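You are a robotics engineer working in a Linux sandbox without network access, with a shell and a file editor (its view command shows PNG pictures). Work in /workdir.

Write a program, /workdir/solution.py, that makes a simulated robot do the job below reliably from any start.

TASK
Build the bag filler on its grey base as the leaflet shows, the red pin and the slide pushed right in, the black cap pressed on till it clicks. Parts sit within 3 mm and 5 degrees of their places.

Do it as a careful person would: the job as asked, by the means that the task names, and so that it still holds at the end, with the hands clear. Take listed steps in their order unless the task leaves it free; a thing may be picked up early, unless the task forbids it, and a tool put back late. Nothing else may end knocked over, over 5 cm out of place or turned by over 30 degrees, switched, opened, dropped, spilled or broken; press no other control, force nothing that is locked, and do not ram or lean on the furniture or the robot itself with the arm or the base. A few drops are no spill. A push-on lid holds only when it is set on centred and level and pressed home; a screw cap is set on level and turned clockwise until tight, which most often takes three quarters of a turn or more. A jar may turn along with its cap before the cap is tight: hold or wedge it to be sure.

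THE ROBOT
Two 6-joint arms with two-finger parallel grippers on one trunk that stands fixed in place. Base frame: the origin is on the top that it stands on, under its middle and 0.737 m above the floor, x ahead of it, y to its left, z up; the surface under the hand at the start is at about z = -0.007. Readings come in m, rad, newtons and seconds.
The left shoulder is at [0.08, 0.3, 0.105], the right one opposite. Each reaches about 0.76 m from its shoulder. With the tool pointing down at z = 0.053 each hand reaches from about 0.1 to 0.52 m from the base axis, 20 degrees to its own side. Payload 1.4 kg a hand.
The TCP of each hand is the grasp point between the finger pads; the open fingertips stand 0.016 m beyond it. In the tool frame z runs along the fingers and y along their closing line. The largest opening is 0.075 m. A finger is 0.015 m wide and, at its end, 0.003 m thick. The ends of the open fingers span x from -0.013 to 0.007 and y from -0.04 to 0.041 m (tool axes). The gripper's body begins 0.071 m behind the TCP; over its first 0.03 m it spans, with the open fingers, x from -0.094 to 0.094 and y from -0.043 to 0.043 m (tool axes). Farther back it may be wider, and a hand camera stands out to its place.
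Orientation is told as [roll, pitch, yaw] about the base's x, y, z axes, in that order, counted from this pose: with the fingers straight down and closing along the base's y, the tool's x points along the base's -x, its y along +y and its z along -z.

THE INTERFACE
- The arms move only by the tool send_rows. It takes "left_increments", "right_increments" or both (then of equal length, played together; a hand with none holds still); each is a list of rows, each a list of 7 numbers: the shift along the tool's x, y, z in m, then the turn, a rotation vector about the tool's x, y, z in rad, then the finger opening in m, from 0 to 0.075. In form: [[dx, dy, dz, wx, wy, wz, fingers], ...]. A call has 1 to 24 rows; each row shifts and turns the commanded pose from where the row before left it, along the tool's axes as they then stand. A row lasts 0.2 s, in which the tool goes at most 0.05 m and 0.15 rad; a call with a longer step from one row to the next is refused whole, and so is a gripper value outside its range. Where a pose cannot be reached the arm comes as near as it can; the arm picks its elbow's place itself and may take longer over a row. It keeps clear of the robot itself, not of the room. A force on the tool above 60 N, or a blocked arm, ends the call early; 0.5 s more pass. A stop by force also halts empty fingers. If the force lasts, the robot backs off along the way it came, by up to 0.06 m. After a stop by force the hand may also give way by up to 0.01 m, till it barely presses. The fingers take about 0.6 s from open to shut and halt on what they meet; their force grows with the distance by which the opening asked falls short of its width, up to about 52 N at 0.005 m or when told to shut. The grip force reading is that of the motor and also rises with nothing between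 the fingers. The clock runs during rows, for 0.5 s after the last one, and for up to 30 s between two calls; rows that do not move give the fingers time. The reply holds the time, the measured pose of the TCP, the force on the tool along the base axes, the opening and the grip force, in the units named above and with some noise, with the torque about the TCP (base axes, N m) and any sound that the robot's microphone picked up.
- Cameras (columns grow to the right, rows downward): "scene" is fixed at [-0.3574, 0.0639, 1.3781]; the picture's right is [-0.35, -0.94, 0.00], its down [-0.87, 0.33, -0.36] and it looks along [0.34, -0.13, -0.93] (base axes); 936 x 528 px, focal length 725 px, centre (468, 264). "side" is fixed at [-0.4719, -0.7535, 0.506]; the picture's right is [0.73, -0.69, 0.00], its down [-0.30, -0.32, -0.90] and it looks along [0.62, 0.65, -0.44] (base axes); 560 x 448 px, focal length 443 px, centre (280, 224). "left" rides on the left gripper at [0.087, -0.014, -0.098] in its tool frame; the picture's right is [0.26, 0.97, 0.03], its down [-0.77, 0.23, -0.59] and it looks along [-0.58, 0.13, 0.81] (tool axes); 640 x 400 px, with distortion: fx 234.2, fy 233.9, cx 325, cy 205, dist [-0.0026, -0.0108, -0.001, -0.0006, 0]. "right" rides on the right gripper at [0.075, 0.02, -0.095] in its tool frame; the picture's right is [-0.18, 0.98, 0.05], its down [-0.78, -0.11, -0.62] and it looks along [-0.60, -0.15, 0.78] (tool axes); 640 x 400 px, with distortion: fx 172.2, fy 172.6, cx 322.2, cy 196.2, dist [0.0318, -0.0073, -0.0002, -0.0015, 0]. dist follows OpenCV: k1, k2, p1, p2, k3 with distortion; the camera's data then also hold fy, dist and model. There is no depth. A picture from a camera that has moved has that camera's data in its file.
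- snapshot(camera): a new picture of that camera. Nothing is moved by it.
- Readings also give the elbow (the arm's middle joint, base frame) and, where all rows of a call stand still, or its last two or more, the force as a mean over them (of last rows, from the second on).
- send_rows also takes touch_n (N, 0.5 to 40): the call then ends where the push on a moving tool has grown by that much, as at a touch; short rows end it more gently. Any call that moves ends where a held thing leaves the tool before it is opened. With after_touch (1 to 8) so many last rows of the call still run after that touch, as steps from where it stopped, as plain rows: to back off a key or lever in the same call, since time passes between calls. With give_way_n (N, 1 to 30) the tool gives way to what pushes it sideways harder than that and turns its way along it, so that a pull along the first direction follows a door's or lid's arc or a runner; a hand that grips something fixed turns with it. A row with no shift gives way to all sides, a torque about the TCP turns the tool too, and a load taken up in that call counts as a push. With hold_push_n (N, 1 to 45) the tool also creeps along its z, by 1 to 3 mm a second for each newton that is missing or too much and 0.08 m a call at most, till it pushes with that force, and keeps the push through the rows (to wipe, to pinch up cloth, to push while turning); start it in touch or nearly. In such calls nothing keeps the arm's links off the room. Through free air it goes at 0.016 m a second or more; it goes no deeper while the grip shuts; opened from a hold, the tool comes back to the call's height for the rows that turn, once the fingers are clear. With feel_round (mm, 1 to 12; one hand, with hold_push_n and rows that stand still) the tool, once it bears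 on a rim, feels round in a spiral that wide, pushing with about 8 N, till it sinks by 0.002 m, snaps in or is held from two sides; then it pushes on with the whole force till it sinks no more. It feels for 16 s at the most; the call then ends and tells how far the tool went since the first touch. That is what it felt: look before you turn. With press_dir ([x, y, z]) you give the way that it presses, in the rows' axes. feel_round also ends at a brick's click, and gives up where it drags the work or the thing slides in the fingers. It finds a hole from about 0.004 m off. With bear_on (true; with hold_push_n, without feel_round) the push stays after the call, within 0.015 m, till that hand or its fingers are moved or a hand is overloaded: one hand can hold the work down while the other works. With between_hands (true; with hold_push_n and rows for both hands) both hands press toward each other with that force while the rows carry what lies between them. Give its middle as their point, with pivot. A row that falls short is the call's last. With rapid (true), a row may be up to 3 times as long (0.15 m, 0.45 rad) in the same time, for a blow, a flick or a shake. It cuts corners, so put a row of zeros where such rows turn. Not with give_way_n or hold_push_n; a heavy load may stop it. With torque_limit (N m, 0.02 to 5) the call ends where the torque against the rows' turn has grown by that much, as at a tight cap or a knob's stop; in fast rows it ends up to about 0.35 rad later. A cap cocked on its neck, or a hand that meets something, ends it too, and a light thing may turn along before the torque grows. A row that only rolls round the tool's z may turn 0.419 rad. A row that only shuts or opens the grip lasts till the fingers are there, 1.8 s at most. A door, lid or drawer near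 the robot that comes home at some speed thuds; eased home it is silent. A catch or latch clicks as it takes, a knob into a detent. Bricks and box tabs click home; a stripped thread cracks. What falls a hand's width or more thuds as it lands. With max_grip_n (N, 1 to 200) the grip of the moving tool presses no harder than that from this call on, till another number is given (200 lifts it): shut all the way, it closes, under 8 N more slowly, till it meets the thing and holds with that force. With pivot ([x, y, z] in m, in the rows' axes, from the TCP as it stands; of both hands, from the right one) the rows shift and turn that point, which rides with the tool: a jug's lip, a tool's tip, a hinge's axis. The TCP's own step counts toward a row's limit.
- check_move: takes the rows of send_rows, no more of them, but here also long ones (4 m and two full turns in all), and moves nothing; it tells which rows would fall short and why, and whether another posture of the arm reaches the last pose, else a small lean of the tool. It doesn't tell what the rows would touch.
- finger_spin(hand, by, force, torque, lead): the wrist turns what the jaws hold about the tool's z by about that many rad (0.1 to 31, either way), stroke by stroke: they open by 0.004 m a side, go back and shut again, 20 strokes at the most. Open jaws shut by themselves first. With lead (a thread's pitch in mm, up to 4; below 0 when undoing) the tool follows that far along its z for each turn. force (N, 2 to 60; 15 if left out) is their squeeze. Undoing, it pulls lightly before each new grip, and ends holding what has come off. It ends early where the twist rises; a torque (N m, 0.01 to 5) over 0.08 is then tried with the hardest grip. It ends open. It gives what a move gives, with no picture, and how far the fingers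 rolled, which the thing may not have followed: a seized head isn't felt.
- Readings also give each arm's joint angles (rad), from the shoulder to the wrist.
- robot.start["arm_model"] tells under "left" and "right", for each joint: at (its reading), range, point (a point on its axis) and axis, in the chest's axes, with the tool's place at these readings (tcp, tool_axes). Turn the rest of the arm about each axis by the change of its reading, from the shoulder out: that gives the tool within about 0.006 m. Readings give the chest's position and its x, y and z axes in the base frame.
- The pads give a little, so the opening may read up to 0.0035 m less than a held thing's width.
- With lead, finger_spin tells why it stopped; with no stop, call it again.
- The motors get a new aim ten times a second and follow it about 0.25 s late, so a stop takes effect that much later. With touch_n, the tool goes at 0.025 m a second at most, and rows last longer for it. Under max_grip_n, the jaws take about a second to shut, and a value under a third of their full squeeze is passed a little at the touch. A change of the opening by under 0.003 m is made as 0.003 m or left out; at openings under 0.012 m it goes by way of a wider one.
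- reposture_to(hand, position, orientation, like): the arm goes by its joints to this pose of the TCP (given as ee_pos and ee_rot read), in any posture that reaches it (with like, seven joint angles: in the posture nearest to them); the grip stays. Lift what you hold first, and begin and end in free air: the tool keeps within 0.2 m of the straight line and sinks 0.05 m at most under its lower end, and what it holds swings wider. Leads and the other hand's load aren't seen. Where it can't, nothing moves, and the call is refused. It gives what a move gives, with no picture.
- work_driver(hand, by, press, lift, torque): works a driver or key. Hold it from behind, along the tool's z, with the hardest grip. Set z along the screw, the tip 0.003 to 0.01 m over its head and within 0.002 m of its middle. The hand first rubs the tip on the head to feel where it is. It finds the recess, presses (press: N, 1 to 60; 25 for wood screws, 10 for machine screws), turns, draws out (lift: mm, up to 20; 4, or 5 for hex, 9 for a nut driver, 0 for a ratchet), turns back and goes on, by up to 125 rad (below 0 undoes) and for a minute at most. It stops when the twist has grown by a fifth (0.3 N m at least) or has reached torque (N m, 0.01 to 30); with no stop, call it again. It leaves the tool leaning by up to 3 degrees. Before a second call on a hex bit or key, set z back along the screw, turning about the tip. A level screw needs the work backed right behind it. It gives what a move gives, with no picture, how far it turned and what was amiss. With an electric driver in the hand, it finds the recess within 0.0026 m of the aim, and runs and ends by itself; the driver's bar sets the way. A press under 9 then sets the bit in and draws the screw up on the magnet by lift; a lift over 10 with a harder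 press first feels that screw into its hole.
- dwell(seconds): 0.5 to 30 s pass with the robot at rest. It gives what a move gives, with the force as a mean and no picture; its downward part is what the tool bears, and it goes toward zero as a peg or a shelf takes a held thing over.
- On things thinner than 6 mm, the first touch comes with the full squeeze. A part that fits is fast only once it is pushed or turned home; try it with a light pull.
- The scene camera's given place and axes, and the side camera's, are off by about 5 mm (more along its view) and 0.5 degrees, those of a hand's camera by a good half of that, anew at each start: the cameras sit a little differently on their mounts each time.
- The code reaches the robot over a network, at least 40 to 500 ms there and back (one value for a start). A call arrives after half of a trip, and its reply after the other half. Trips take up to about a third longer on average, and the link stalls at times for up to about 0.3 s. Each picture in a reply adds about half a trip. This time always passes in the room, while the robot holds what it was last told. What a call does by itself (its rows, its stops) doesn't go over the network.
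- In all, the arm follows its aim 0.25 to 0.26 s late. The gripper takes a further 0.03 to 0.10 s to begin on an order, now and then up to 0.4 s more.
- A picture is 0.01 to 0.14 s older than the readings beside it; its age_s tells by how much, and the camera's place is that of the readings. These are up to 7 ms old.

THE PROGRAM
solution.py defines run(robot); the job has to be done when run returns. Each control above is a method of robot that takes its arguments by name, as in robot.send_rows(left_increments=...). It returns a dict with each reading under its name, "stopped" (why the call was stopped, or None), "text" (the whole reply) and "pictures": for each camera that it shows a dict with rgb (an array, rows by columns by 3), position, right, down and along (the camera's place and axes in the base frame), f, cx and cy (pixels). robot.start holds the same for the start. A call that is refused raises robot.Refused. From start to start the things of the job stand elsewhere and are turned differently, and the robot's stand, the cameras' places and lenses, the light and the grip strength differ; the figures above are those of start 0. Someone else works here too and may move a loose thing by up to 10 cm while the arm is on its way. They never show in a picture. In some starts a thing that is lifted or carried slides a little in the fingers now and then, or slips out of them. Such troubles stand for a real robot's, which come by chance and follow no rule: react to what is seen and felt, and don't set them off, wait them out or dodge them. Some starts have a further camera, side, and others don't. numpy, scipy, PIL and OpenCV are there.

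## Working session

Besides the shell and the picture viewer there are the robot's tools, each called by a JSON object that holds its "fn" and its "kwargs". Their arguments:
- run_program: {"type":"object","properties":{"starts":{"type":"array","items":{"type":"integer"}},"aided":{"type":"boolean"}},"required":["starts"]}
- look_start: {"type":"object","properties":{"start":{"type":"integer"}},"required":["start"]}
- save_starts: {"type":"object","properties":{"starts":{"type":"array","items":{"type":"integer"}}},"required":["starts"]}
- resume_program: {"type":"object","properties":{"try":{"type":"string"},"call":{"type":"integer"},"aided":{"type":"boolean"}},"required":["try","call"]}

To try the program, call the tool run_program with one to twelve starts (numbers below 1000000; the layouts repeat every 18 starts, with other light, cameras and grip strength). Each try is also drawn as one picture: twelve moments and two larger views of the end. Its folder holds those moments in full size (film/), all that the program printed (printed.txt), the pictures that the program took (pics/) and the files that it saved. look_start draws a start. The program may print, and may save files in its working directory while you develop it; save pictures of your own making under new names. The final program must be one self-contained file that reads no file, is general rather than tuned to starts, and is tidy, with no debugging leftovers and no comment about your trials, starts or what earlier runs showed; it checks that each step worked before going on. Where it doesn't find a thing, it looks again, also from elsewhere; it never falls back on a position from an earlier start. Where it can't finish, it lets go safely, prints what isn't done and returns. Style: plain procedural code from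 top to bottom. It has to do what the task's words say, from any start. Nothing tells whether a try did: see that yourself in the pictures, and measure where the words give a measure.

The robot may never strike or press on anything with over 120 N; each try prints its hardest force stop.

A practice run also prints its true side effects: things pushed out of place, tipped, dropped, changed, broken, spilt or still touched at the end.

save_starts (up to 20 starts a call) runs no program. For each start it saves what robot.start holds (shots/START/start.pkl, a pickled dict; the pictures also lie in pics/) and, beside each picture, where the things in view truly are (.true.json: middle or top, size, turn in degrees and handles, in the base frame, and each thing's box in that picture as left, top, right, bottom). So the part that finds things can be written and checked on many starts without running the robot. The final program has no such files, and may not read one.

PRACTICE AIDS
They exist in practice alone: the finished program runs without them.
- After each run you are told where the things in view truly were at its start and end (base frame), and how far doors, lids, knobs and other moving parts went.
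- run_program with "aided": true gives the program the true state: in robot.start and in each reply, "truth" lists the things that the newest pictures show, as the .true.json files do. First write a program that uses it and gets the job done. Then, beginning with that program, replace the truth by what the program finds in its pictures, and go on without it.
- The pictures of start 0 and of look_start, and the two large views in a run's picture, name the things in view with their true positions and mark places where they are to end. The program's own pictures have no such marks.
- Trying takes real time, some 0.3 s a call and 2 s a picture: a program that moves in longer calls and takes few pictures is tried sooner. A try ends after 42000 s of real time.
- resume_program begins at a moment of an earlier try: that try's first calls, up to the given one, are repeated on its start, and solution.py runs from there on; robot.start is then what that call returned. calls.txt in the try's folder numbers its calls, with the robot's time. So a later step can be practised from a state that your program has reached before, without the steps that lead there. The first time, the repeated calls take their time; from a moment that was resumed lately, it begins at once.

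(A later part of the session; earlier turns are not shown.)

```bash
cd /workdir/dev; cat p7_move.py p8_look.py p9_grips.py
```

```text
# ---------------------------------------------------------------- moving

PARKED = np.array([0.0, -0.6, 0.2, 1.4, 0.0, 0.0])
LOOKOUT = np.array([0.0, -0.2, 0.0, 1.47, 0.0, 0.0])
HIGH = 0.22
STIFFNESS = np.array([80.0, 80, 80, 10, 10, 10])
USUAL_SAG = np.radians([0, 0.25, -0.4, 0.3, 0, 0])
MOST_SAG = np.radians([0.7, 1.6, 1.8, 3.5, 3, 2.5])


def take_in(world, reply):
    world["reply"] = reply
    world["clicks"] += any(sound in reply["text"] for sound in ("snap", "click"))
    for hand in HANDS:
        note_hand(world, hand, read_pose(reply, hand))
        world["opening"][hand] = reply[hand + "_opening"]


def check_holds(world):
    """Raises RuntimeError where fingers have shut on nothing because their part has slipped out."""
    for hand in HANDS:
        name = held_by(world, hand)
        if name and world["opening"][hand] < 0.5 * world["held width"]:
            forget(world, name)
            world["doubtful"].add(name)
            raise RuntimeError(f"the {name} has slipped out of the fingers")


def torques_for(hand, joints, point, forces):
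    """The joint torques that make a point of the tool press with the forces."""
    links = link_poses(hand, joints)
    points = (links[-1][..., :3, :3] @ point[..., None])[..., 0] + links[-1][..., :3, 3]
    return np.stack([(np.cross(p[..., :3, axis], points - p[..., :3, 3]) * forces).sum(-1) for p, axis in zip(links, AXES)], -1)


def commands_for(world, hand, joints):
    """The joint angles to command for true ones, with the lead that bears the held part."""
    held = held_by(world, hand)
    middle = apply(world["value"][held], BODY[held]["skin"].mean(0)) if held else np.zeros(3)
    return joints - joint_error(world, hand) + torques_for(hand, joints, middle, UP * WEIGHT.get(held, 0)) / STIFFNESS


def lead(world, hand):
    """How far the command lies beyond the one for the measured joint angles."""
    return joints_for(hand, world["aim"][hand]) - commands_for(world, hand, true_joints(world, hand))


def sag(world, hand):
    """The lead, as far as friction and weight can account for it."""
    return np.clip(np.nan_to_num(lead(world, hand)), -MOST_SAG, MOST_SAG)


def row_lengths(steps):
    return np.maximum(np.linalg.norm(steps[:, :3], axis=1) / 0.045, np.linalg.norm(steps[:, 3:], axis=1) / 0.135)


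def send(world, hand, aims, **options):
    """Commands the poses, one a row, with further rows where a step is too long. Gives what was amiss, or None."""
    before = np.concatenate([world["aim"][hand][None], aims[:-1]])
    steps = between(before, aims)
    counts = (row_lengths(steps) / 1.05).astype(int) + 1
    aims = np.concatenate([nudged(pose, step * np.arange(1, count + 1)[:, None] / count)
                           for pose, step, count in zip(before, steps, counts)])
    for first in range(0, len(aims), 24):
        poses = np.concatenate([world["aim"][hand][None], aims[first:first + 24]])
        rows = np.c_[between(np.eye(4), inv(poses[:-1]) @ poses[1:]), np.full(len(poses) - 1, world["jaws"][hand])]
        reply = world["robot"].send_rows(**{hand + "_increments": rows.tolist()}, **options)
        take_in(world, reply)
        amiss = reply["stopped"] or ("out of reach" if "out of reach" in reply["text"] else None)
        world["aim"][hand] = world["read"][hand] if amiss else poses[-1]
        check_holds(world)
        if amiss:
            return amiss
    return None


def drive(world, hand, legs, ahead, pace=1.0, **options):
    """Plays legs, each a dense list of true joint angles, with the command so much ahead. Rests between legs."""
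    aims, last = [], world["aim"][hand]
    for leg in legs:
        poses = np.concatenate([last[None], tool_pose(hand, np.clip(commands_for(world, hand, leg) + ahead, LOWEST, HIGHEST))])
        steps = between(poses[:-1], poses[1:])
        lengths = row_lengths(steps)
        ends = np.cumsum(lengths + 1e-9)
        stops = np.linspace(0, ends[-1], int(ends[-1] / pace) + 2)[1:]
        index = np.minimum(np.searchsorted(ends, stops), len(ends) - 1)
        share = 1 - (ends[index] - stops) / (lengths[index] + 1e-9)
        aims += [last] * bool(aims) + list(nudged(poses[index], steps[index] * share[:, None]))
        last = aims[-1]
    return send(world, hand, np.array(aims), **options)


def straight(hand, start, end):
    """Joint angles along the straight way between two tool poses."""
    return joints_for(hand, nudged(start, np.linspace(0, 1, 25)[1:, None] * between(start, end)))


def reachable(world, hand, joints, spare=0.0):
    return joint_room(joints - joint_error(world, hand)) > spare


def missed_by(world, hand, pose):
    """How far the hand is from the pose, with a degree counted as a millimetre and a half."""
    miss = between(where(world, hand), pose)
    return np.linalg.norm(miss * [1, 1, 1, 0.085, 0.085, 0.085])


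def glide(world, hand, pose, within=1.5 * MM, pace=0.5):
    """Goes straight to the pose, and makes up for the joints' sag until it is there. Tells whether it is."""
    for _ in range(4):
        if missed_by(world, hand, pose) < within:
            break
        leg = straight(hand, where(world, hand), pose)
        if not reachable(world, hand, leg).all() or drive(world, hand, [leg], sag(world, hand), pace):
            return False
    return missed_by(world, hand, pose) < within + 4 * MM


def travel(world, hand, goal, opening=None):
    """Takes the arm round all obstacles to the joint angles. Tells whether it got there."""
    world["jaws"][hand] = world["jaws"][hand] if opening is None else opening
    for _ in range(3):
        if (np.abs(lead(world, hand)) > MOST_SAG).any():
            world["aim"][hand] = world["read"][hand]
        corners = route(world, hand, goal, world["jaws"][hand])
        if corners is not None:
            legs = [densely(a, b) for a, b in zip(corners, corners[1:])]
            if not drive(world, hand, legs, USUAL_SAG):
                return True
    return False


def rise(world, hand):
    """Lifts the hand straight up over all loose things; it leans outward as far as the wrist needs."""
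    start, joints = where(world, hand), true_joints(world, hand)
    lean = max(0.0, joints[1:4].sum() - 1.22) * np.array([np.sin(joints[0]), -np.cos(joints[0]), 0])
    return start[2, 3] > HIGH or glide(world, hand, nudged(start, np.r_[0, 0, HIGH - start[2, 3], lean]), 0.02)


def park(world, hand, names=()):
    """Folds the arm and swings it out of the other one's way to the work and to these things. Tells whether it did."""
    now = true_joints(world, hand)
    options = PARKED + np.outer(np.arange(-6, 7) * 0.3, np.eye(6)[0])
    busy = np.vstack([np.linspace(shoulder(OTHER[hand]), where(world, name)[:3, 3], 6) for name in ("base", *names)])
    nearest = np.linalg.norm((tool_pose(hand, options)[:, None, :3, 3] - busy)[..., :2], axis=2).min(1)
    free = room(hand, options, carried_by(world, hand, 0.075), surroundings(world) + other_arm(world, hand))
    costs = 15 * np.maximum(0.33 - nearest, 0) + 200 * np.maximum(0.03 - free, 0) + 0.2 * np.abs(options[:, 0] - now[0])
    return any(np.abs(now - goal).max() < 0.1 or travel(world, hand, goal) for goal in options[np.argsort(costs)[:3]])


def set_jaws(world, hand, opening, **options):
    world["jaws"][hand] = opening
    send(world, hand, world["aim"][hand][None], **options)


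SHAKE = np.radians([0.4, 0.8, -0.8, 0.8, -0.5, 0.5])
FADING = np.array([1.6, 1.3, 1.1, 0.9, 0.7, 0.5, 0.3, 0])


def exert(world, hand, poses, ahead, forces=np.zeros(3), point=np.zeros(3), shake=0.0):
    """Commands true tool poses, one a row, with the lead that makes a point of the tool press with the forces.

    A shake, given row by row, keeps the joints from sticking. Gives what was amiss, or None."""
    joints = joints_for(hand, np.array(poses))
    if np.isnan(joints).any():
        return "out of reach"
    shakes = (shake * (-1.0) ** np.arange(len(poses)))[:, None] * SHAKE
    commands = commands_for(world, hand, joints) + ahead + torques_for(hand, joints, point, forces) / STIFFNESS + shakes
    return send(world, hand, tool_pose(hand, np.clip(commands, LOWEST, HIGHEST)))


def steady(world, hand, pose):
    """Brings the hand finely to the pose. Tells whether it is there."""
    if not glide(world, hand, pose, 3 * MM):
        return False
    for _ in range(3):
        exert(world, hand, [pose] * len(FADING), sag(world, hand), shake=FADING)
        if missed_by(world, hand, pose) < 0.7 * MM:
            break
    return missed_by(world, hand, pose) < 2.5 * MM


# ---------------------------------------------------------------- looking

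def see(world, camera):
    view = {**view_of(world["robot"].snapshot(camera=camera)["pictures"][camera]), "camera": camera + " camera"}
    if camera in HANDS:
        note_hand(world, camera, view["pose"] @ inv(world["mount"][camera]))
    return {**view, "read": dict(world["read"])}


def unsure(world, name, slack, moved=np.zeros(3), about=None):
    """A copy of the world in which the thing has moved so far along its parent's axes, give or take the slack."""
    changed = at_readings(world, world["read"])
    changed["value"][name] = shift(moved) @ world["value"][name]
    doubt(changed, name, slack, about)
    return changed


def recognise(world, views, names, others=()):
    """Corrects the beliefs by the pictures if they show these things about where they should be. Tells whether.

    The others are worlds in which something has moved; one of them wins where it fits clearly better."""
    results = []
    for fitted in [world, *others]:
        matches = []
        for view in views:
            match, after = fit(at_readings(fitted, view["read"]), view, shapes_of(names))
            matches.append(max(match, 0.3))
            fitted = after if match >= 0.4 else fitted
        results.append((max(matches) >= 0.48, np.mean(matches) - 0.05 * bool(results), fitted))
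    seen, _, fitted = max(results, key=lambda result: result[:2])
    if seen:
        world.update(at_readings(fitted, world["read"]))
    return seen


def see_work(world, view):
    """Finds what is built so far, which may have been shifted. Tells whether the picture shows it."""
    return recognise(world, [view], world["built"], [unsure(world, "base", spread(far, far, 0, 0, 0, 3)) for far in (6, 32)])


def viewpoint(world, hand, points, sides, far, avoid):
    """Joint angles from which the camera sees the points well, from about so far off toward one of the sides.

    Gives their cost too, which is inf where there are none."""
    dice, target, count = world["dice"], points.mean(0), 6000
    joints = dice.uniform([0, 0, 0, 0.1, -1.3, -1.7], [0, 0, 0, 1.9, 1.3, 1.7], (count, 6))
    joints[:, 0] = np.arctan2(*(target - shoulder(hand))[1::-1])
    axes, mount = tool_pose(hand, joints)[:, :3, :3], world["value"][hand + " camera"]
    rays = axes @ mount[:3, :3] @ unit(np.array([0, -0.3, 1]))
    spans = far * np.exp(dice.uniform(-0.15, 1.0, count))
    joints = joints_for(hand, pose_of(axes, target - rays * spans[:, None] - axes @ mount[:3, 3]))
    costs = (8 * (1 - (-rays @ unit(np.array(sides, float)).T).max(1)) + 3 * np.abs(np.log(spans / far))
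             + 0.12 * np.abs(joints - true_joints(world, hand)).sum(1))
    order = np.flatnonzero(reachable(world, hand, joints, 0.08))
    order, best = order[np.argsort(costs[order])], []
    things = surroundings(world) + other_arm(world, hand)
    while len(order) and len(best) < 30:
        some, order = order[:200], order[200:]
        best += list(some[room(hand, joints[some], carried_by(world, hand, 0.075), things + avoid, floor_of(world)) > 0.025][:40])
    for i in best:
        tool = tool_pose(hand, joints[i])
        eye = (tool @ mount)[:3, 3]
        costs[i] += 5 * (1 - unhidden(eye, points + 0.02 * unit(eye - points), things + gripper(tool, 0.075)).mean())
    return min([(costs[i], joints[i]) for i in best], key=lambda pair: pair[0], default=(np.inf, None))


def outline_of(world, name):
    return apply(where(world, name), thinned(BODY[name]["skin"], BODY[name]["radius"] / 2))


def look_at(world, hands, points, sides, far, avoid=()):
    """A picture of the points by whichever of these hands is empty and can take it best, or None."""
    options = [(*viewpoint(world, hand, points, sides, far, list(avoid)), hand) for hand in hands if not held_by(world, hand)]
    for cost, joints, hand in sorted(options, key=lambda option: option[0]):
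        if np.isfinite(cost) and travel(world, hand, joints, 0.075):
            return see(world, hand)
    return None


# ---------------------------------------------------------------- where each part goes and how it may be held

def about_z(count):
    return turn(2, np.arange(count) * 2 * np.pi / count)


def grips(point, heading, width, most, cost=0.0, best=0, frame=np.eye(4)):
    """Ways to pinch a point (mm), closing along a heading in the frame's xy plane, tilted by up to most degrees."""
    level = shift(np.array(point) * MM) @ frame @ turn(2, np.radians(heading - 90)) @ turn(1, np.pi)
    return [{"pose": level @ turn(2, flip) @ turn(1, np.radians(tilt)) @ shift(0, 0, -depth * MM), "width": width * MM,
             "opening": min(75, width + spare) * MM, "cost": cost + extra + ((abs(tilt) - best) / 45) ** 2}
            for flip in (0, np.pi) for tilt in range(-most, most + 1, 8)
            for depth, spare, extra in ((8, 22, 0), (8, 13, 0.2), (11, 10, 0.7))]


def place(parent, origin, depth, symmetry, holds, axes=np.eye(4), way=UP, tip=0, lean=0, reach=0,
          sides=((1, 1, 0), (1, -1, 0), (-1, 1, 0), (-1, -1, 0)), push=((0, 0, 0), DOWN, 0), shorts=(0,)):
    """A part's pose on its parent and how it gets there; mm, degrees and newtons.

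    It comes in against the way, over the depth. Its leading end lies at the height tip and enters leaning toward one
    of the sides, where its edge has that reach (below 0 for a sleeve). It is let go short of its place, by as little of
    the shorts as there is room for, and then pushed home: at a point, in a direction and with a force."""
    return {"parent": parent, "pose": shift(np.array(origin) * MM) @ axes, "depth": depth * MM, "way": np.array(way),
            "turns": about_z(symmetry), "grips": sum(holds, []), "tip": UP * tip * MM, "lean": np.radians(lean),
            "reach": reach * MM, "sides": unit(np.array(sides, float)), "button": np.array(push[0]) * MM,
            "push": np.array(push[1], float), "force": push[2], "shorts": shift(-np.outer(shorts, push[1]) * MM)}


PARTS = {
    "dish": place("base", (20, -42, 12), 3.3, 2, [grips((x, 0, 15), 90, 56, 48, abs(x) / 40) for x in (0, -22, 22)]
                  + [grips((44.5, 0, 15), 0, 1, 48, 1.2), grips((0, 27.5, 15), 90, 1, 48, 1.2)], lean=4, reach=48),
    "column": place("base", (-55, 35, 12), 48, 2,
                    [grips((0, 0, 132), heading, 20, 80, best=25) for heading in (0, 90)]
                    + [grips((0, 0, 80), heading, 20, 96, 0.3, best=60) for heading in (0, 90)], lean=6, reach=14),
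    "pin": place("base", (-55, 3.7, 34), 39, 36,
                 [grips((0, 0, z), 0, 18, 72, cost, 25, turn(0, np.pi / 2)) for z, cost in ((6, 0), (3, 0.2))],
                 turn(0, -np.pi / 2), (0, -1, 0), tip=54, push=((0, 0, 0), UP, 2), shorts=(3, 6, 9, 12, 16, 20)),
    "head": place("column", (0, 0, 85), 51, 1,
                  [grips((0, 0, 62), 0, 30.8, 48), grips((0, 0, 48), 90, 30.8, 56, 0.5)]
                  + [grips((46.5, y, 45), 0, 7.7, 48, 1.5) for y in (-27, 27)] + [grips((104.2, -20, 45), 0, 7.7, 48, 2)],
                  tip=22.2, lean=6, reach=-14),
    "cap": place("column", (0, 0, 158), 10, 24, [grips((0, 0, 12), 90, 28, 48)], lean=6, reach=-6,
                 push=((0, 0, 14), DOWN, 48)),
    "spout": place("head", (75.3, -77.2, -27), 34, 24, [grips((0, 0, 46), 90, 54, 56)], lean=3, reach=16),
    "slide": place("head", (75.3, 0.6, 31.8), 20.7, 1, [grips((0, -51, 33), 90, 11, 48), grips((0, -51, 33), 0, 26.6, 48, 0.5)],
                   lean=4, reach=24, sides=((1, 0, 0), (-1, 0, 0)), push=((0, -57, 25), (0, 1, 0), 3), shorts=(5,)),
    "cover": place("head", (75.3, 0, 52.5), 11.5, 2, [grips((0, 0, 17.5), heading, 47.2, 48) for heading in range(0, 180, 20)]),
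    "hopper": place("cover", (0, 0, 5.1), 17, 24, [grips((46.6, 0, 76), 0, 3, 56)], lean=3, reach=20),
    "lid": place("hopper", (0, 0, 78), 6, 24, [grips((0, 0, 22), 90, 20, 48)], lean=2, reach=43),
}
BACK = shift(0, 0, -0.045)
HOVER = 0.02


def symmetry(name):
    return 4 if name == "column" else len(PARTS[name]["turns"]) if name in PARTS else 1


def rest_poses(name):
    """The ways in which the thing can lie on a level top, the upright one first."""
    body = BODY[name]
    if name not in PARTS:
        return [np.eye(4)]
    middle, downs = body["inside"].mean(0), [DOWN]
    faces = ConvexHull(body["corners"]).equations
    heights = -faces @ np.r_[middle, 1]
    for down, height in sorted(zip(faces[:, :3], heights), key=lambda face: face[1]):
        rocked = unit(down + 0.15 * unit(np.cross(down, np.random.default_rng(0).normal(size=(40, 3)))))
        steady_there = (((body["corners"] - middle) @ rocked.T).max(0) > height - 0.25 * MM).all()
        if steady_there and (apply(about_z(symmetry(name)), np.array(downs)) @ down).max() < 0.97:
            downs.append(down)
    poses = [pose_of(Rotation.align_vectors([DOWN], [down])[0].as_matrix()) for down in downs]
    return [shift(0, 0, -apply(pose, body["corners"])[:, 2].min()) @ pose for pose in poses]


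def goal_of(world, name):
    """Where the part belongs; a parent that is not built yet counts as built."""
    parent = PARTS[name]["parent"]
    below = where(world, parent) if parent in world["built"] else goal_of(world, parent)
    return below @ PARTS[name]["pose"]


def way_out(world, name):
    return where(world, "base")[:3, :3] @ PARTS[name]["way"]


def entries(world, name):
    """The poses in which the part may be let go at its place, the lifts that take it out of there, and their costs."""
    part, goal, way = PARTS[name], goal_of(world, name), way_out(world, name)
    poses = goal @ part["shorts"]
    out = (poses - goal)[:, :3, 3] @ way
    return poses, np.outer(part["depth"] - out + HOVER, way), (out / 0.011) ** 3


def usable_grips(world, name):
    """The part's grips in which nothing but the pads touches it."""
    def clear(grip):
        carried = hand_balls(world, "left", grip["width"] + 5 * MM)
        return gaps([(BODY[name], np.eye(4))], apply(grip["pose"], carried[:, :3]), carried[:, 3]) > 0.3 * MM
    return [grip for grip in PARTS[name]["grips"] if clear(grip)]


def site(world, hand, name, holds, poses, lifts, prices, margin=0.08):
    """What it costs to hold the part in each grip at each pose, and to move it by its lift from there.

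    Gives the costs by pose, grip and symmetric turn, as far as reach goes, and the tool poses."""
    tools = poses[:, None, None] @ PARTS[name]["turns"] @ np.array([grip["pose"] for grip in holds])[:, None]
    lifts, prices = np.broadcast_to(lifts, (len(poses), 3)), np.reshape(prices, (-1, 1, 1))
    joints = joints_for(hand, np.array([tools, tools @ BACK, shift(lifts[:, None, None]) @ tools])) - joint_error(world, hand)
    spare = joint_room(joints).min(0)
    strain = np.nan_to_num(joints[0] / [4, 3, 9, 9, 1.5, 3.5]) ** 2
    costs = np.where(spare > margin, prices + strain.sum(-1) + 3 * np.maximum(0.25 - spare, 0), np.inf)
    return {"costs": costs, "tools": tools, "poses": poses, "lifts": lifts, "checked": np.zeros(costs.shape, bool)}


def cramped(world, hand, name, grip, pose, tool, lift, things, margin=1 * MM):
    """The added cost of working there between the things: none where there is ample room, inf where none."""
    stages = np.array([tool, tool @ shift(0, 0, -0.015), tool @ BACK, shift(lift) @ tool])
    carried, things = hand_balls(world, hand, grip["opening"]), things + arm_links(world, OTHER[hand])[:1]
    free = room(hand, joints_for(hand, stages), np.vstack([carried, hand_balls(world, hand, grip["width"])]), things)
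    beside = gaps([(BODY[name], pose)], apply(stages[:3], carried[:, :3]), carried[:, 3]).min()
    raised = gaps([thing for thing in things if thing[0] is not TABLE], apply(stages[3], carried[:, :3]), carried[:, 3])
    if min(free.min(), beside) < margin:
        return np.inf
    return (max(0.0, 1 - min(raised, free[1]) / 0.012) ** 2 + max(0.0, 1 - beside / 0.006) ** 2
            + 1.5 * max(0.0, 1 - free.min() / 0.005) ** 2)


def free_spots(world, name):
    """Poses in which the part can be set down on free table between the arms, at all turns that differ."""
    body, things = BODY[name], surroundings(world, [name])[:-1]
    rest = rest_poses(name)[name in ("head", "pin")]
    spots = np.array([(x, y, 0) for x in np.arange(0.14, 0.47, 0.03) for y in np.arange(-0.21, 0.52, 0.03)])
    spots = spots[spots[:, 1] > world["rightmost"]]
    turns = turn(2, np.radians(np.arange(0, 359 / (len(PARTS[name]["turns"]) if name != "pin" else 1), 30)))
    poses = shift(spots)[:, None] @ turns @ shift(-apply(rest, body["middle"]) * [1, 1, 0]) @ rest
    poses = where(world, "table") @ poses.reshape(-1, 4, 4)
    skin = apply(rest, np.vstack([body["skin"], body["inside"][:200]]))
    footprint = apply(inv(rest), thinned(np.vstack([skin, skin * [1, 1, 0]]), 0.015))
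    poses = poses[gaps(things, apply(poses, footprint), 0.0) > 0.025]
    return poses[world["dice"].permutation(len(poses))[:160]]


def plan_carry(world, name, whim=0.0):
    """The best way to take the part to its place, or to a spot from which a new grip can take it there.

    Gives the hand, the grip, the symmetric turn of the part that goes with it, and the spot if there is one.
    Chance costs of up to the whim bring other grips into play."""
    holds, things = usable_grips(world, name), surroundings(world, [name])
    prices = np.array([grip["cost"] for grip in holds]) + world["dice"].uniform(0, whim, (len(HANDS), 1, len(holds)))
    lift = UP * 0.05 if world["parent"][name] == "table" else entries(world, name)[1][0]
    stops = {"here": (where(world, name)[None], lift, 0), "spot": (free_spots(world, name), UP * 0.04, 0),
             "there": entries(world, name)}
    sites = {(hand, key): site(world, hand, name, holds, *stop) for hand in HANDS for key, stop in stops.items()}
    hands = list(HANDS)
    for _ in range(8000):
        cost = {key: np.array([sites[hand, key]["costs"].min(2) for hand in hands]) for key in stops}
        entry, there = cost["there"].argmin(1), 1.5 * (cost["there"].min(1, keepdims=True) + prices)
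        direct, first, second = cost["here"] + there, cost["here"] + cost["spot"] + prices, cost["spot"] + there
        by_spot = first.min((0, 2)) + second.min((0, 2)) + 3
        if direct.min() <= by_spot.min(initial=np.inf):
            h, _, g = np.unravel_index(direct.argmin(), direct.shape)
            total, visits = direct.min(), [(h, "there", entry[h, g], g), (h, "here", 0, g)]
        else:
            spot = by_spot.argmin()
            (h, g), (h2, g2) = (np.unravel_index(c[:, spot].argmin(), c[:, spot].shape) for c in (first, second))
            total = by_spot.min()
            visits = [(h2, "there", entry[h2, g2], g2), (h, "here", 0, g), (h2, "spot", spot, g2), (h, "spot", spot, g)]
        if not np.isfinite(total):
            return None
        for visit_hand, key, p, visit_grip in visits:
            at = sites[hands[visit_hand], key]
            index = p, visit_grip, at["costs"][p, visit_grip].argmin()
            if not at["checked"][index]:
                at["checked"][index] = True
                at["costs"][index] += cramped(world, hands[visit_hand], name, holds[visit_grip], at["poses"][p],
                                              at["tools"][index], at["lifts"][p], things)
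                break
        else:
            twist = PARTS[name]["turns"][sites[hands[h], "here"]["costs"][0, g].argmin()]
            return {"hand": hands[h], "grip": holds[g], "cost": total, "twist": twist, "lift": lift,
                    "spots": stops["spot"][0][[] if len(visits) == 2 else [spot]]}
    return None


def destination(world, name, plan, poses, lifts, prices=0):
    """The best of the poses for letting go of the part as it is now held, or None. Turns the part's frame to suit."""
    hand, grip, things = plan["hand"], {**plan["grip"], "pose": inv(world["value"][name])}, surroundings(world)
    at = site(world, hand, name, [grip], poses, lifts, prices, 0.02)
    for _ in range(300):
        index = np.unravel_index(at["costs"].argmin(), at["costs"].shape)
        if not np.isfinite(at["costs"][index]):
            break
        if at["checked"][index]:
            world["value"][name] = world["value"][name] @ inv(PARTS[name]["turns"][index[2]])
            return poses[index[0]]
        at["checked"][index] = True
        at["costs"][index] += cramped(world, hand, name, grip, poses[index[0]], at["tools"][index],
                                      at["lifts"][index[0]], things, -1.5 * MM)
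    return None
```

```bash
cd /workdir/dev; cat p4_world.py p10b_survey.py p6_room.py
```

```text
# ---------------------------------------------------------------- what is believed about the world
# Every thing and camera has a pose in its parent's frame. Each arm has a fixed error and a changing play in every
# joint. One Kalman filter holds the errors of all these, six numbers each.

ARM_ERRORS = [hand + kind for hand in HANDS for kind in (" error", " play")]
NODES = ARM_ERRORS + ["left camera", "right camera", "scene camera", "table"] + list(BODY)
SLOT = {name: slice(6 * i, 6 * i + 6) for i, name in enumerate(NODES)}
JOINT_ERROR = np.radians([0.4, 0.4, 0.4, 2.0, 2.5, 3.5])
JOINT_PLAY = np.radians([0.1, 0.1, 0.12, 0.35, 0.35, 0.35])
ASIDE = np.array([0.0, 0.0, -5.0])


def spread(x, y, z, about_x, about_y, about_z):
    """Standard deviations given in mm and degrees."""
    return np.r_[np.array([x, y, z]) * MM, np.radians([about_x, about_y, about_z])]


def new_world(robot):
    world = {"robot": robot, "parent": {}, "value": {}, "cov": np.zeros((6 * len(NODES),) * 2), "read": {},
             "aim": {}, "opening": {}, "jaws": {}, "mount": {}, "built": ["base"], "doubtful": {"base", *PARTS},
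             "clicks": 0, "dice": np.random.default_rng(0)}
    for hand in HANDS:
        world["read"][hand] = world["aim"][hand] = read_pose(robot.start, hand)
        world["jaws"][hand] = 0.075
        world["opening"][hand] = robot.start[hand + "_opening"]
        world["mount"][hand] = inv(world["read"][hand]) @ view_of(robot.start["pictures"][hand])["pose"]
        believe(world, hand + " error", None, np.zeros(6), JOINT_ERROR)
        believe(world, hand + " play", None, np.zeros(6), JOINT_PLAY)
        believe(world, hand + " camera", hand, world["mount"][hand], spread(3.5, 2.5, 3.5, 0.3, 0.3, 0.3))
    believe(world, "scene camera", None, view_of(robot.start["pictures"]["scene"])["pose"], spread(5, 5, 9, .5, .5, .5))
    believe(world, "table", None, shift(0, 0, -0.005), spread(0, 0, 5, 0, 0, 0))
    for name in BODY:
        believe(world, name, "table", shift(ASIDE + (0.3, 0, 0)), np.zeros(6))
    return world


def believe(world, name, parent, value, deviations):
    """Sets a belief anew, apart from all others."""
    world["parent"][name], world["value"][name] = parent, value
    world["cov"][SLOT[name], :] = world["cov"][:, SLOT[name]] = 0
    world["cov"][SLOT[name], SLOT[name]] = np.diag(deviations ** 2)


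def doubt(world, name, deviations, about=None):
    """Makes a belief less sure, along its parent's axes; turns are about its origin or a point of the parent."""
    lever = np.eye(6)
    if about is not None:
        lever[:3, 3:] = np.cross(np.eye(3), world["value"][name][:3, 3] - about).T
    world["cov"][SLOT[name], SLOT[name]] += lever @ np.diag(deviations ** 2) @ lever.T


def joint_error(world, hand):
    return world["value"][hand + " error"] + world["value"][hand + " play"]


def true_joints(world, hand):
    return joints_for(hand, world["read"][hand]) + joint_error(world, hand)


def where(world, name):
    """The pose of a thing, camera or hand in the robot's base frame."""
    if name is None:
        return np.eye(4)
    if name in HANDS:
        return tool_pose(name, true_joints(world, name))
    return where(world, world["parent"][name]) @ world["value"][name]


def influence(world, name):
    """How each error of the filter moves the named pose: rows of velocity at the origin, then of spin."""
    if name in HANDS:
        result = np.zeros((6, len(world["cov"])))
        links = link_poses(name, true_joints(world, name))
        screws = np.array([np.r_[np.cross(p[:3, 3], p[:3, axis]), p[:3, axis]] for p, axis in zip(links, AXES)]).T
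        result[:, SLOT[name + " error"]] = result[:, SLOT[name + " play"]] = screws
        return result
    if name is None:
        return np.zeros((6, len(world["cov"])))
    result = influence(world, world["parent"][name])
    result[:, SLOT[name]] = own_influence(world, name)
    return result


def own_influence(world, name):
    axes, origin = where(world, world["parent"][name])[:3, :3], where(world, name)[:3, 3]
    return np.block([[axes, np.cross(origin, axes.T).T], [np.zeros((3, 3)), axes]])


def corrected(world, step):
    """A copy of the world with its errors changed by the step."""
    values = {name: value + step[SLOT[name]] if name in ARM_ERRORS else nudged(value, step[SLOT[name]])
              for name, value in world["value"].items()}
    return {**world, "value": values}


def attach(world, name, parent):
    """Makes a thing ride on another parent from now on, where it is and as surely as that is known."""
    pose, relative = where(world, name), influence(world, name) - influence(world, parent)
    world["parent"][name], world["value"][name] = parent, inv(where(world, parent)) @ pose
    change = np.eye(len(world["cov"]))
    change[SLOT[name]] = np.linalg.solve(own_influence(world, name), relative)
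    world["cov"] = change @ world["cov"] @ change.T


def learn(world, rows, misses, deviations):
    """Takes in that combinations (rows) of the filter's errors amount to the misses."""
    gain = world["cov"] @ rows.T @ np.linalg.inv(rows @ world["cov"] @ rows.T + np.diag(np.square(deviations)))
    world["value"] = corrected(world, gain @ misses)["value"]
    world["cov"] = world["cov"] - gain @ rows @ world["cov"]


def errors_of(name):
    """The rows that pick out a thing's own six errors."""
    return np.eye(6 * len(NODES))[SLOT[name]]


def note_hand(world, hand, pose):
    """Takes in a new reading of the hand's pose. The play in its joints is forgotten as they move."""
    moved = np.abs(joints_for(hand, pose) - joints_for(hand, world["read"][hand])).max()
    kept, slot = np.exp(-moved / 0.6), SLOT[hand + " play"]
    world["read"][hand] = pose
    world["value"][hand + " play"] = world["value"][hand + " play"] * kept
    world["cov"][slot, :] *= kept
    world["cov"][:, slot] *= kept
    doubt(world, hand + " play", JOINT_PLAY * np.sqrt(1 - kept ** 2))


def at_readings(world, read):
    """A copy of the world, with the hands at these readings."""
    other = {**world, **{key: world[key].copy() for key in ("value", "parent", "cov", "read")}}
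    for hand in HANDS:
        note_hand(other, hand, read[hand])
    return other


def forget(world, name):
    """Sets a thing, with all that rides on it, aside: far under the spot where it last was."""
    believe(world, name, "table", shift(where(world, name)[:3, 3] * [1, 1, 0] + ASIDE), np.zeros(6))


def known(world, name):
    return where(world, name)[2, 3] > ASIDE[2] / 2


def placed(world, leave_out=()):
    """All things whose place is known, as (body, pose)."""
    return [(BODY[name], where(world, name)) for name in BODY if known(world, name) and name not in leave_out]


def gripper(pose, opening):
    return [(FINGER[side], pose @ shift(0, side * opening / 2, 0)) for side in FINGER] + [(PALM, pose)]


def arm_links(world, hand):
    return list(zip(ARM_LINKS, link_poses(hand, true_joints(world, hand))))


# ---------------------------------------------------------------- keeping track of where things are

OVERHEAD = [(0, 0, 1), (-1, 0, 1)]
SWINGS = [(0, 0), (-0.75, -0.65), (-1.5, -1.3)], [(0.7, 0.75), (1.35, 1.5)]


def look_over(world, name):
    """A close picture of the thing where it is believed to be, or None; and whether it shows the thing."""
    view = look_at(world, HANDS, outline_of(world, name), OVERHEAD[name == "column":], 0.17 + BODY[name]["radius"] / 2)
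    names = world["built"] if name == "base" else [name]
    if not view or not recognise(world, [view], names, [unsure(world, name, spread(6, 6, 1, 1, 1, 5))]):
        return view, False
    clear = prepared(world, view)
    return view, not clear or evidence(name, [(1.0, clear)], where(world, name))[0] > 0.45


def next_spot(world, name, views, last, looked):
    """Where to look for a lost thing: by turns where little is seen near its last place, and where it seems to be."""
    views = usable(world, views)
    if len(looked) % 2 and views:
        spots = likely_tiles(world, name, views, PATCHES[name][0][2] * MM, 0.04)
    else:
        spots = apply(where(world, "table"), TOP[::6, ::6].reshape(-1, 3) + 0.015 * UP)
        spots = spots[gaps(surroundings(world, ["board", "base"])[:-1], spots[:, None], 0.0) > 0.01]
        seen = np.minimum(sum(clarity(view, spots)[1] for view in views), 1)
        spots = spots[np.argsort(0.07 * len(looked) * seen + np.linalg.norm(spots - last, axis=1))]
    return next((spot for spot in spots if all(np.linalg.norm((spot - other)[:2]) > 0.07 for other in looked)), last)


def locate(world, name, views=()):
    """Makes sure by a close look of where the thing is, and searches for it if it is not there. Tells whether it is found."""
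    views, looked, last = list(views), [], where(world, name)[:3, 3] * [1, 1, 0]
    for _ in range(14):
        if known(world, name):
            view, there = look_over(world, name)
            if there:
                world["doubtful"].discard(name)
                return True
            forget(world, name)
        else:
            looked.append(next_spot(world, name, views, last, looked))
            view = look_at(world, HANDS, looked[-1] + 0.03 * about_z(6)[:, :3, 0], OVERHEAD, 0.26)
        views += [view] * bool(view) + [see(world, "scene")]
        world["doubtful"].add(name)
        if find(world, name, views) > 0.9:
            world["doubtful"].discard(name)
    return False


def look_round(world, swings):
    """Pictures from high over the table, with the arms swung in turn. The left one minds a wall not yet seen."""
    views = []
    for pair in swings:
        for hand, swing in zip(HANDS, pair):
            joints = LOOKOUT + np.eye(6)[0] * (min(swing, 0) if hand == "left" and not known(world, "leaflet") else swing)
            if room(hand, joints[None], carried_by(world, hand, 0.075), surroundings(world))[0] < 0.025:
                joints = LOOKOUT
            if travel(world, hand, joints):
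                views.append(see(world, hand))
        views.append(see(world, "scene"))
    return views


def survey(world):
    """Finds all things, and the arms' errors with them. Gives the names of the parts that are not found."""
    for hand in HANDS:
        fit_fingers(world, {**view_of(world["robot"].start["pictures"][hand]), "camera": hand + " camera"}, hand)
    views = [see(world, "scene")]
    for hand in HANDS:
        rise(world, hand)
    for swings, enough in zip(SWINGS, (0.9, 0.6)):
        fresh = look_round(world, swings)
        views += fresh
        for name in ("hopper", "spout", "head", "lid"):
            if not known(world, name) and find(world, name, views, 0.8, 2):
                world["doubtful"].discard(name)
        for view in fresh:
            if view["camera"] != "scene camera" and placed(world):
                recognise(world, [view], [name for name in BODY if known(world, name)])
        for name in ("board", "leaflet"):
            if not known(world, name):
                find(world, name, views, enough)
    for name in ("base", "hopper", "spout", "head", "lid", "slide", "cover", "dish", "column", "cap", "pin"):
        if not known(world, name) and find(world, name, views) > 0.85 and name != "column":
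            world["doubtful"].discard(name)
    doubtful = sorted(world["doubtful"], key=lambda name: -BODY[name]["corners"][:, 2].max())
    missing = [name for name in doubtful if not locate(world, name, views)]
    world["rightmost"] = min([pose[1, 3] for _, pose in placed(world)], default=0.0)
    for hand in HANDS if known(world, "base") else ():
        park(world, OTHER[hand])
        for side in ((0, HANDS[hand], 1.5), (-1, 0, 0.8)):
            view = look_at(world, [hand], outline_of(world, "base"), [side], 0.24)
            if view and not see_work(world, view) and not locate(world, "base"):
                return missing + ["base"]
    return missing


def check_table(world):
    """Looks from afar whether the work and the loose parts still lie where they did, and finds those that don't."""
    views = usable(world, [see(world, "scene")])
    for name in ["base"] + [name for name in PARTS if world["parent"][name] == "table" and known(world, name)]:
        pose = where(world, name)
        rated = best_views([{**view, "things": [thing for thing in view["things"] if thing[0] is not BODY[name]]} for view in views],
                           apply(pose, BODY[name]["middle"]), BODY[name]["radius"])
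        if rated and rated[0][0] > 0.6 and evidence(name, rated, pose)[0] < 0.25:
            locate(world, name)


def find_hole(world):
    """Turns the column's frame so that its cross hole runs along y, as close looks show. Tells whether they do."""
    near = np.stack(np.meshgrid([-1.5, 0, 1.5], 0, np.arange(-3, 3.1, 1.5)), -1).reshape(-1, 1, 3)
    darkness = np.full(2, np.nan)
    for rising in (0.6, 0.9, 0.4, 0.7):
        pose = where(world, "column")
        headings = np.pi / 4 + np.arange(4) * np.pi / 2 if np.isnan(darkness).sum() != 1 else np.pi * (np.isnan(darkness[0]) / 2 + np.arange(2))
        sides = (pose @ turn(2, headings))[:, :3, 0] + 0.7 * rising * UP
        view = look_at(world, HANDS, apply(pose, [(0, 0, 0.022), (0, 0, 0.04)]), sides, 0.15)
        if not view or not recognise(world, [view], ["column"]):
            continue
        camera = where(world, view["camera"])
        for i, face in enumerate(where(world, "column") @ about_z(4)):
            mouth = apply(face, [(0, 0.012, 0.022)])
            if unit(camera[:3, 3] - mouth) @ face[:3, 1] > 0.35 and unhidden(camera[:3, 3], mouth, blockers(world, view)):
                inner, outer = (np.log(sample(view["tone"], project(view, apply(inv(camera) @ face, points * MM))).mean(2))
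                                for points in (ring((0, 10, 22), radius, 1)[0] + near for radius in (1.7, 6)))
                darkness[i % 2] = np.fmax(darkness[i % 2], (np.quantile(outer, 0.25, axis=1) - inner.mean(1)).max())
        across = np.diff(np.nan_to_num(darkness, nan=0.05))[0]
        if abs(across) > 0.07:
            world["value"]["column"] = world["value"]["column"] @ turn(2, np.pi / 2 * (across > 0))
            return True
    return False


# ---------------------------------------------------------------- room to move

def balls(radius, centres):
    return np.c_[np.array(centres, float), np.full(len(centres), radius)] * MM


LINK_BALLS = {1: balls(52, [(0, 0, z) for z in range(130, 280, 45)]),
              2: balls(48, [(x, 0, 55) for x in range(0, 250, 49)]),
              3: balls(46, [(35, 0, 10), (74, 0, 0), (74, 0, 40)])}
PALM_BALLS = np.vstack([balls(26, [(x, y, -80) for x in (-75, -44, -12) for y in (-28, 0, 28)]),
                        balls(41, [(-44, 0, -115), (-44, 0, -150)])])
BAY = solid([box(-900, -500, -900, 500, -50, 900), box(-900, 1200, 105, 500, -50, 900),
             box(590, 1200, -125, 105, -50, 280)], plain=True, spacing=100)
TABLE = solid([box(-2000, 2000, -2000, 2000, -500, 0)], plain=True, spacing=500)


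def hand_balls(world, hand, opening):
    """Balls that cover the gripper and its camera, in the tool's frame."""
    camera = world["mount"][hand][:3, 3] / MM
    fingers = [FINGER[side]["skin"] / MM + [0, side * opening / MM / 2, 0] for side in FINGER]
    stalk = np.linspace(camera, (-11, 0, -135), 5)
    return np.vstack([PALM_BALLS, balls(28, [camera]), balls(16, stalk), balls(0, np.vstack(fingers))])


def held_by(world, hand):
    return next((name for name in BODY if world["parent"][name] == hand), None)


def surroundings(world, leave_out=()):
    """All that stands still, as (body, pose). The side wall of the leaflet's bay lies beyond all things."""
    things = placed(world, list(leave_out) + [held_by(world, hand) for hand in HANDS]) + STAND
    if known(world, "leaflet"):
        bay = where(world, "leaflet")
        middles = [apply(pose, body["middle"]) for body, pose in things]
        things.append((BAY, bay @ shift(min(0.0, apply(inv(bay), middles)[:, 0].min() + 0.41), 0, 0)))
    return things + [(TABLE, where(world, "table"))]


def other_arm(world, hand):
    other = OTHER[hand]
    held = held_by(world, other)
    return (gripper(where(world, other), world["opening"][other]) + arm_links(world, other)
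            + [(CAMERA, where(world, other + " camera"))] + ([(BODY[held], where(world, held))] if held else []))


def gaps(things, points, radii, far=0.05):
    """For each set of balls, the least gap to the things, up to far."""
    flat, reach = points.reshape(-1, 3), np.broadcast_to(radii, points.shape[:-1]).ravel()
    result, squares = np.full(len(flat), far), np.einsum("ij,ij->i", flat, flat)
    for body, pose in things:
        middle = apply(pose, body["middle"])
        near = np.flatnonzero(squares - 2 * flat @ middle + middle @ middle < (body["radius"] + reach + far) ** 2)
        if len(near):
            result[near] = np.minimum(result[near], distance(body, apply(inv(pose), flat[near])) - reach[near])
    return result.reshape(points.shape[:-1]).min(-1)


def floor_of(world):
    """The height that the hands keep over: that of the tallest thing whose place is in doubt."""
    tops = [BODY[name]["corners"][:, 2].max() for name in world["doubtful"]]
    if "base" in world["doubtful"]:
        tops += [apply(inv(where(world, "base")) @ where(world, name), BODY[name]["corners"])[:, 2].max() for name in world["built"]]
    return where(world, "table")[2, 3] + max(tops, default=0.0)


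def room(hand, joints, carried, things, floor=-np.inf):
    """For each row of joint angles, the least gap between the things and the arm with the balls that it carries."""
    links = link_poses(hand, joints)
    ends = apply(links[-1], carried[:, :3])
    points = np.concatenate([ends] + [apply(links[i], b[:, :3]) for i, b in LINK_BALLS.items()], 1)
    result = gaps(things, points, np.concatenate([carried[:, 3]] + [b[:, 3] for b in LINK_BALLS.values()]))
    for link, low, high, radius in ((0, -0.11, 0.0, 0.062), (1, 0.0, 0.264, 0.052)):
        local = (ends - links[link][:, None, :3, 3]) @ links[link][:, :3, :3]
        local[..., 2] -= np.clip(local[..., 2], low, high)
        result = np.minimum(result, (np.linalg.norm(local, axis=2) - carried[:, 3]).min(1) - radius)
    return np.minimum(result, (ends[..., 2] - carried[:, 3]).min(1) - floor)


def carried_by(world, hand, opening):
    carried, held = hand_balls(world, hand, opening), held_by(world, hand)
    if held:
        carried = np.vstack([carried, balls(0, apply(world["value"][held], BODY[held]["skin"]) / MM)])
    return carried


def densely(start, end, step=0.02):
    return np.linspace(start, end, int(np.abs(end - start).max() / step) + 2)


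def route(world, hand, goal, opening):
    """Corners of a free way, in joint angles, from where the arm is to the goal; None if none is found."""
    ends = np.array([true_joints(world, hand), goal])
    carried = carried_by(world, hand, max(opening, world["opening"][hand]))
    things, floor = surroundings(world) + other_arm(world, hand), floor_of(world) + 0.02
    tight, places = room(hand, ends, carried, things, floor) - 1.5 * MM, tool_pose(hand, ends)[:, :3, 3]

    def free(joints):
        away = np.linalg.norm(tool_pose(hand, joints)[:, None, :3, 3] - places, axis=2)
        return room(hand, joints, carried, things, floor) > np.minimum((tight + 0.12 * away).min(1), 0.018)

    if room(hand, ends, carried, things)[1] < -2.5 * MM:
        return None
    if free(densely(*ends, 0.04)).all():
        return ends
    for width in (0.5, 1.0, 1.5):
        share = np.clip(world["dice"].uniform(-0.4, 1.4, (160, 1)), 0, 1)
        detour = world["dice"].normal([0, -0.3, -0.15, 0.1, 0, 0], [0.2, 0.3, 0.3, 0.3, 0.2, 0.2], (160, 6))
        nodes = ends[0] + share * (ends[1] - ends[0]) + width * detour * world["dice"].uniform(0.3, 1, (160, 1))
        nodes = nodes[joint_room(nodes - joint_error(world, hand)) > 0.05]
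        nodes = np.vstack([ends, nodes[free(nodes)]])
        lengths, checked = np.linalg.norm((nodes[:, None] - nodes) * [1, 1, 1, .6, .6, .3], axis=2) ** 1.3 + 0.1, set()
        for _ in range(120):
            before = dijkstra(lengths, indices=1, return_predecessors=True)[1]
            way = [0]
            while before[way[-1]] >= 0:
                way.append(before[way[-1]])
            if way[-1] != 1:
                break
            for a, b in zip(way, way[1:]):
                if (a, b) not in checked and not free(densely(nodes[a], nodes[b], 0.04)).all():
                    lengths[a, b] = lengths[b, a] = np.inf
                    break
                checked.add((a, b))
            else:
                return nodes[way]
    return None
```

```bash
cd /workdir/dev; cat lib.py; df -h /workdir | tail -1; du -sh ../runs; ls ../runs/015*/ | head -20; ls ../runs/015*/pics | head; ls ../runs/015*/pics | wc -l; du -sh ../runs/015*/pics ../runs/015*; cat ../runs/015*/pics/*5_left.json | head -c 900
```

```text
import pickle,json,glob,os,sys,time
ORDER=open('/workdir/dev/order.txt').read().split()
for f in ORDER: exec(compile(open(f'/workdir/dev/{f}.py').read(),f,'exec'))
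np.set_printoptions(precision=2,suppress=True,linewidth=200)
TRUE={'base':'filler base','dish':'spill dish','column':'filler column','pin':'red locking pin','head':'filler head','cap':'column cap','spout':'bag spout','slide':'portion slide','cover':'slide cover','hopper':'cracker hopper','lid':'hopper lid','board':'filler parts board','leaflet':'filler leaflet'}
def truth(s):
    out={}
    for f in glob.glob(f'/workdir/shots/{s}/pics/*.true.json'):
        for t in json.load(open(f))['things']: out[t['name']]=t
    return {n:out[k] for n,k in TRUE.items() if k in out}
def true_pose(n,t):
    R=turn(2,np.radians(t['yaw']))
    if n=='pin': R=R@turn(0,-np.pi/2)
    return shift(t['centre'])@R@shift(-BODY[n]['middle'])
class Stub:
    def __init__(s,n): s.start=pickle.load(open(f'/workdir/shots/{n}/start.pkl','rb'))
STARTS=sorted(int(f.split('/')[-2]) for f in glob.glob('/workdir/shots/*/start.pkl'))
def tile(ims,w):
    ims=list(ims)
    while len(ims)%w: ims.append(np.zeros_like(ims[0]))
    return np.vstack([np.hstack(ims[i:i+w]) for i in range(0,len(ims),w)])
def draw(world,view,names,px=360,centre=None,size=None,label='',dots=True):
    cam=where(world,view['camera']); n=names[0]
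    c=apply(where(world,n),BODY[n]['middle']) if centre is None else centre; size=size or BODY[n]['radius']*2.3+.01
    e=cam[:3,3]; z=unit(c-e); x=unit(np.cross(z,[0.001,0,1])); y=np.cross(z,x)
    a,b=np.meshgrid(*[np.linspace(-size/2,size/2,px)]*2)
    uv=project(view,apply(inv(cam),c+a[...,None]*x+b[...,None]*y)); im=sample(view['rgb'],uv)*in_picture(view,uv,0)[...,None]
    im=((im.clip(0,255)/255)**0.65*255).astype('u1')[...,::-1].copy()
    for k,(n,o,P,T) in enumerate(edge_pieces(world,view,shapes_of([n for n in names if known(world,n)])) if dots else []):
        d=apply(where(world,n),P)-e; d=d/(d@z)[:,None]*np.linalg.norm(c-e)
        for u,v in zip(d@x,d@y): cv2.circle(im,(int(((u/size+.5)*(px-1))*16),int(((v/size+.5)*(px-1))*16)),12,[(255,0,255),(0,200,0),(0,120,255)][k%3],-1,cv2.LINE_AA,4)
    cv2.putText(im,str(label),(4,16),0,0.5,(0,0,0),3); cv2.putText(im,str(label),(4,16),0,0.5,(0,255,255),1)
    return im
U=np.array([1e3]*3+[57.3]*3)
LAYOUTS=[0,1,2,3,4,5,24,7,8,9,10,11,12,13,14,15,16,17]
def true_world(s):
    w=new_world(Stub(s)); T={}
    for k in STARTS:
        if k%18==s%18: T={**truth(k),**T}
    T.update(truth(s)); z=T['base']['foot_top_z'][0]; w['value']['table']=shift(0,0,z); d=spread(1,1,.3,.2,.2,1)
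    for n,t in T.items():
        p=true_pose(n,t)
        if n=='column' and t['tilt']>45: p=shift(t['centre'])@turn(2,np.radians(t['yaw']))@turn(0,np.pi/2)@shift(-BODY[n]['middle'])
        if n in('board','leaflet'): p[2,3]=z
        believe(w,n,'table',shift(0,0,-z)@p,d)
    if 'board' not in T: believe(w,'board','table',shift(where(w,'pin')[:3,3]*[1,1,0])@turn(2,np.radians(T['pin']['yaw']))@shift(.0705,.126,0),d)
    if 'leaflet' not in T: believe(w,'leaflet','table',shift(where(w,'base')[:3,3]*[1,1,0]+[.33,0,0])@turn(2,-1.62),d)
    w['doubtful']=set(); w['rightmost']=min(p[1,3] for _,p in placed(w)); return w
def plot(series,w=420,h=300,xl=None,yl=None,label=''):
    im=np.full((h,w,3),255,'u1'); A=np.vstack([np.c_[x,y] for x,y in series]); xl=xl or (A[:,0].min(),A[:,0].max()); yl=yl or (A[:,1].min(),A[:,1].max())
    P=lambda x,y:(int((np.clip(x,*xl)-xl[0])/(xl[1]-xl[0])*(w-20)+10),int(h-10-(np.clip(y,*yl)-yl[0])/(yl[1]-yl[0])*(h-20)))
    cv2.line(im,P(0,yl[0]),P(0,yl[1]),(200,)*3); cv2.line(im,P(xl[0],0),P(xl[1],0),(200,)*3); cv2.rectangle(im,(0,0),(w-1,h-1),(0,0,0))
    for k,(x,y) in enumerate(series):
        for a,b in zip(x,y): cv2.circle(im,P(a,b),2,[(200,0,0),(0,0,220),(0,150,0),(0,0,0)][k%4],-1)
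    cv2.putText(im,f'{label} x{xl[0]:.2g}..{xl[1]:.2g} y{yl[0]:.2g}..{yl[1]:.2g}',(6,14),0,0.45,(0,0,0)); return im
def run_dir(r): return glob.glob(f'/workdir/runs/{r}*')[0]
def load_view(r,i):
    v=pickle.load(open(f'{run_dir(r)}/view_{i:04d}.pkl','rb')); v['rgb']=v['rgb'].astype('f4'); v['tone']=np.sqrt(cv2.GaussianBlur(v['rgb'],(0,0),0.6)+8)*8; return v
def load_fits(r):
    out=[]; f=open(f'{run_dir(r)}/fits.pkl','rb')
    while f.peek(1):
        i,names,m,b,a,T=pickle.load(f); b['cov']=b['cov'].astype(float); out.append(dict(id=i,names=names,match=m,before=b,after={**b,**a},truth=T))
    return out
def show(r,items,px=400,cols=4,dots=True):
    """items: (view id, names[, centre offset in first's frame (mm), size mm])"""
    F=load_fits(r); ims=[]
    for it in items:
        f=[f for f in F if f['id']==it[0]][-1]; v=load_view(r,it[0]); w=f['after']; names=it[1].split('+')
        c,s=(apply(where(w,names[0]),np.array(it[2])*MM),it[3]*MM) if len(it)>2 else (None,None)
        for d in ([0,1] if dots==2 else [dots]): ims.append(draw(w,v,names,px,c,s,f"{it[0]} {f['match']:.2f}",d))
    cv2.imwrite('/workdir/v/a.png',tile(ims,cols))
def load_survey(s):
    st,V,T=pickle.load(open(glob.glob(f'/workdir/runs/*_start{s}/survey.pkl')[-1],'rb'))
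    for v in V: v['rgb']=cv2.imdecode(v['rgb'],1).astype('f4'); v['tone']=np.sqrt(cv2.GaussianBlur(v['rgb'],(0,0),0.6)+8)*8
    r=Stub.__new__(Stub); r.start=st; return r,V,{**truth(s),**T}
/dev/vda        252G  2.4G   79G   3% /
673M	../runs
calls.txt
cp_0016_cal.pkl
cp_0050_dish.pkl
cp_0095_column.pkl
cp_0139_pin.pkl
cp_0183_head.pkl
cp_0240_cap.pkl
cp_0277_spout.pkl
cp_0338_slide.pkl
cp_0375_cover.pkl
cp_0415_hopper.pkl
cp_0457_lid.pkl
film
film.png
fits.pkl
log.pkl
log.txt
pics
printed.txt
solution.py
000_left.json
000_left.png
000_right.json
000_right.png
000_scene.json
000_scene.png
000_side.json
000_side.png
005_left.json
005_left.png
222
35M	../runs/015_start3/pics
98M	../runs/015_start3
{"position": [0.3374, 0.2019, 0.2174], "right": [0.9868, 0.1266, -0.1013], "down": [0.1611, -0.6943, 0.7015], "along": [0.0184, -0.7085, -0.7055], "f": 211.5, "cx": 339.2, "cy": 198.4, "fy": 211.4, "dist": [-0.0035, -0.0023, -0.0006, 0.0004, 0], "model": "radial", "age_s": 0.02}{"position": [0.3438, 0.3652, 0.0854], "right": [0.9851, 0.1231, 0.1202], "down": [-0.1425, 0.1924, 0.9709], "along": [0.0965, -0.9735, 0.2071], "f": 211.5, "cx": 339.2, "cy": 198.4, "fy": 211.4, "dist": [-0.0035, -0.0023, -0.0006, 0.0004, 0], "model": "radial", "age_s": 0.032}{"position": [0.1699, 0.411, 0.0852], "right": [0.0257, 0.9827, -0.1839], "down": [0.13, 0.1791, 0.9752], "along": [0.9912, -0.0489, -0.1232], "f": 211.5, "cx": 339.2, "cy": 198.4, "fy": 211.4, "dist": [-0.0035, -0.0023, -0.0006, 0.0004, 0], "model": "radial", "age_s": 0.047}{"position": [0.2773, 0.1218, 0.2671], "right": [0.0167, 0.985, -0.
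```

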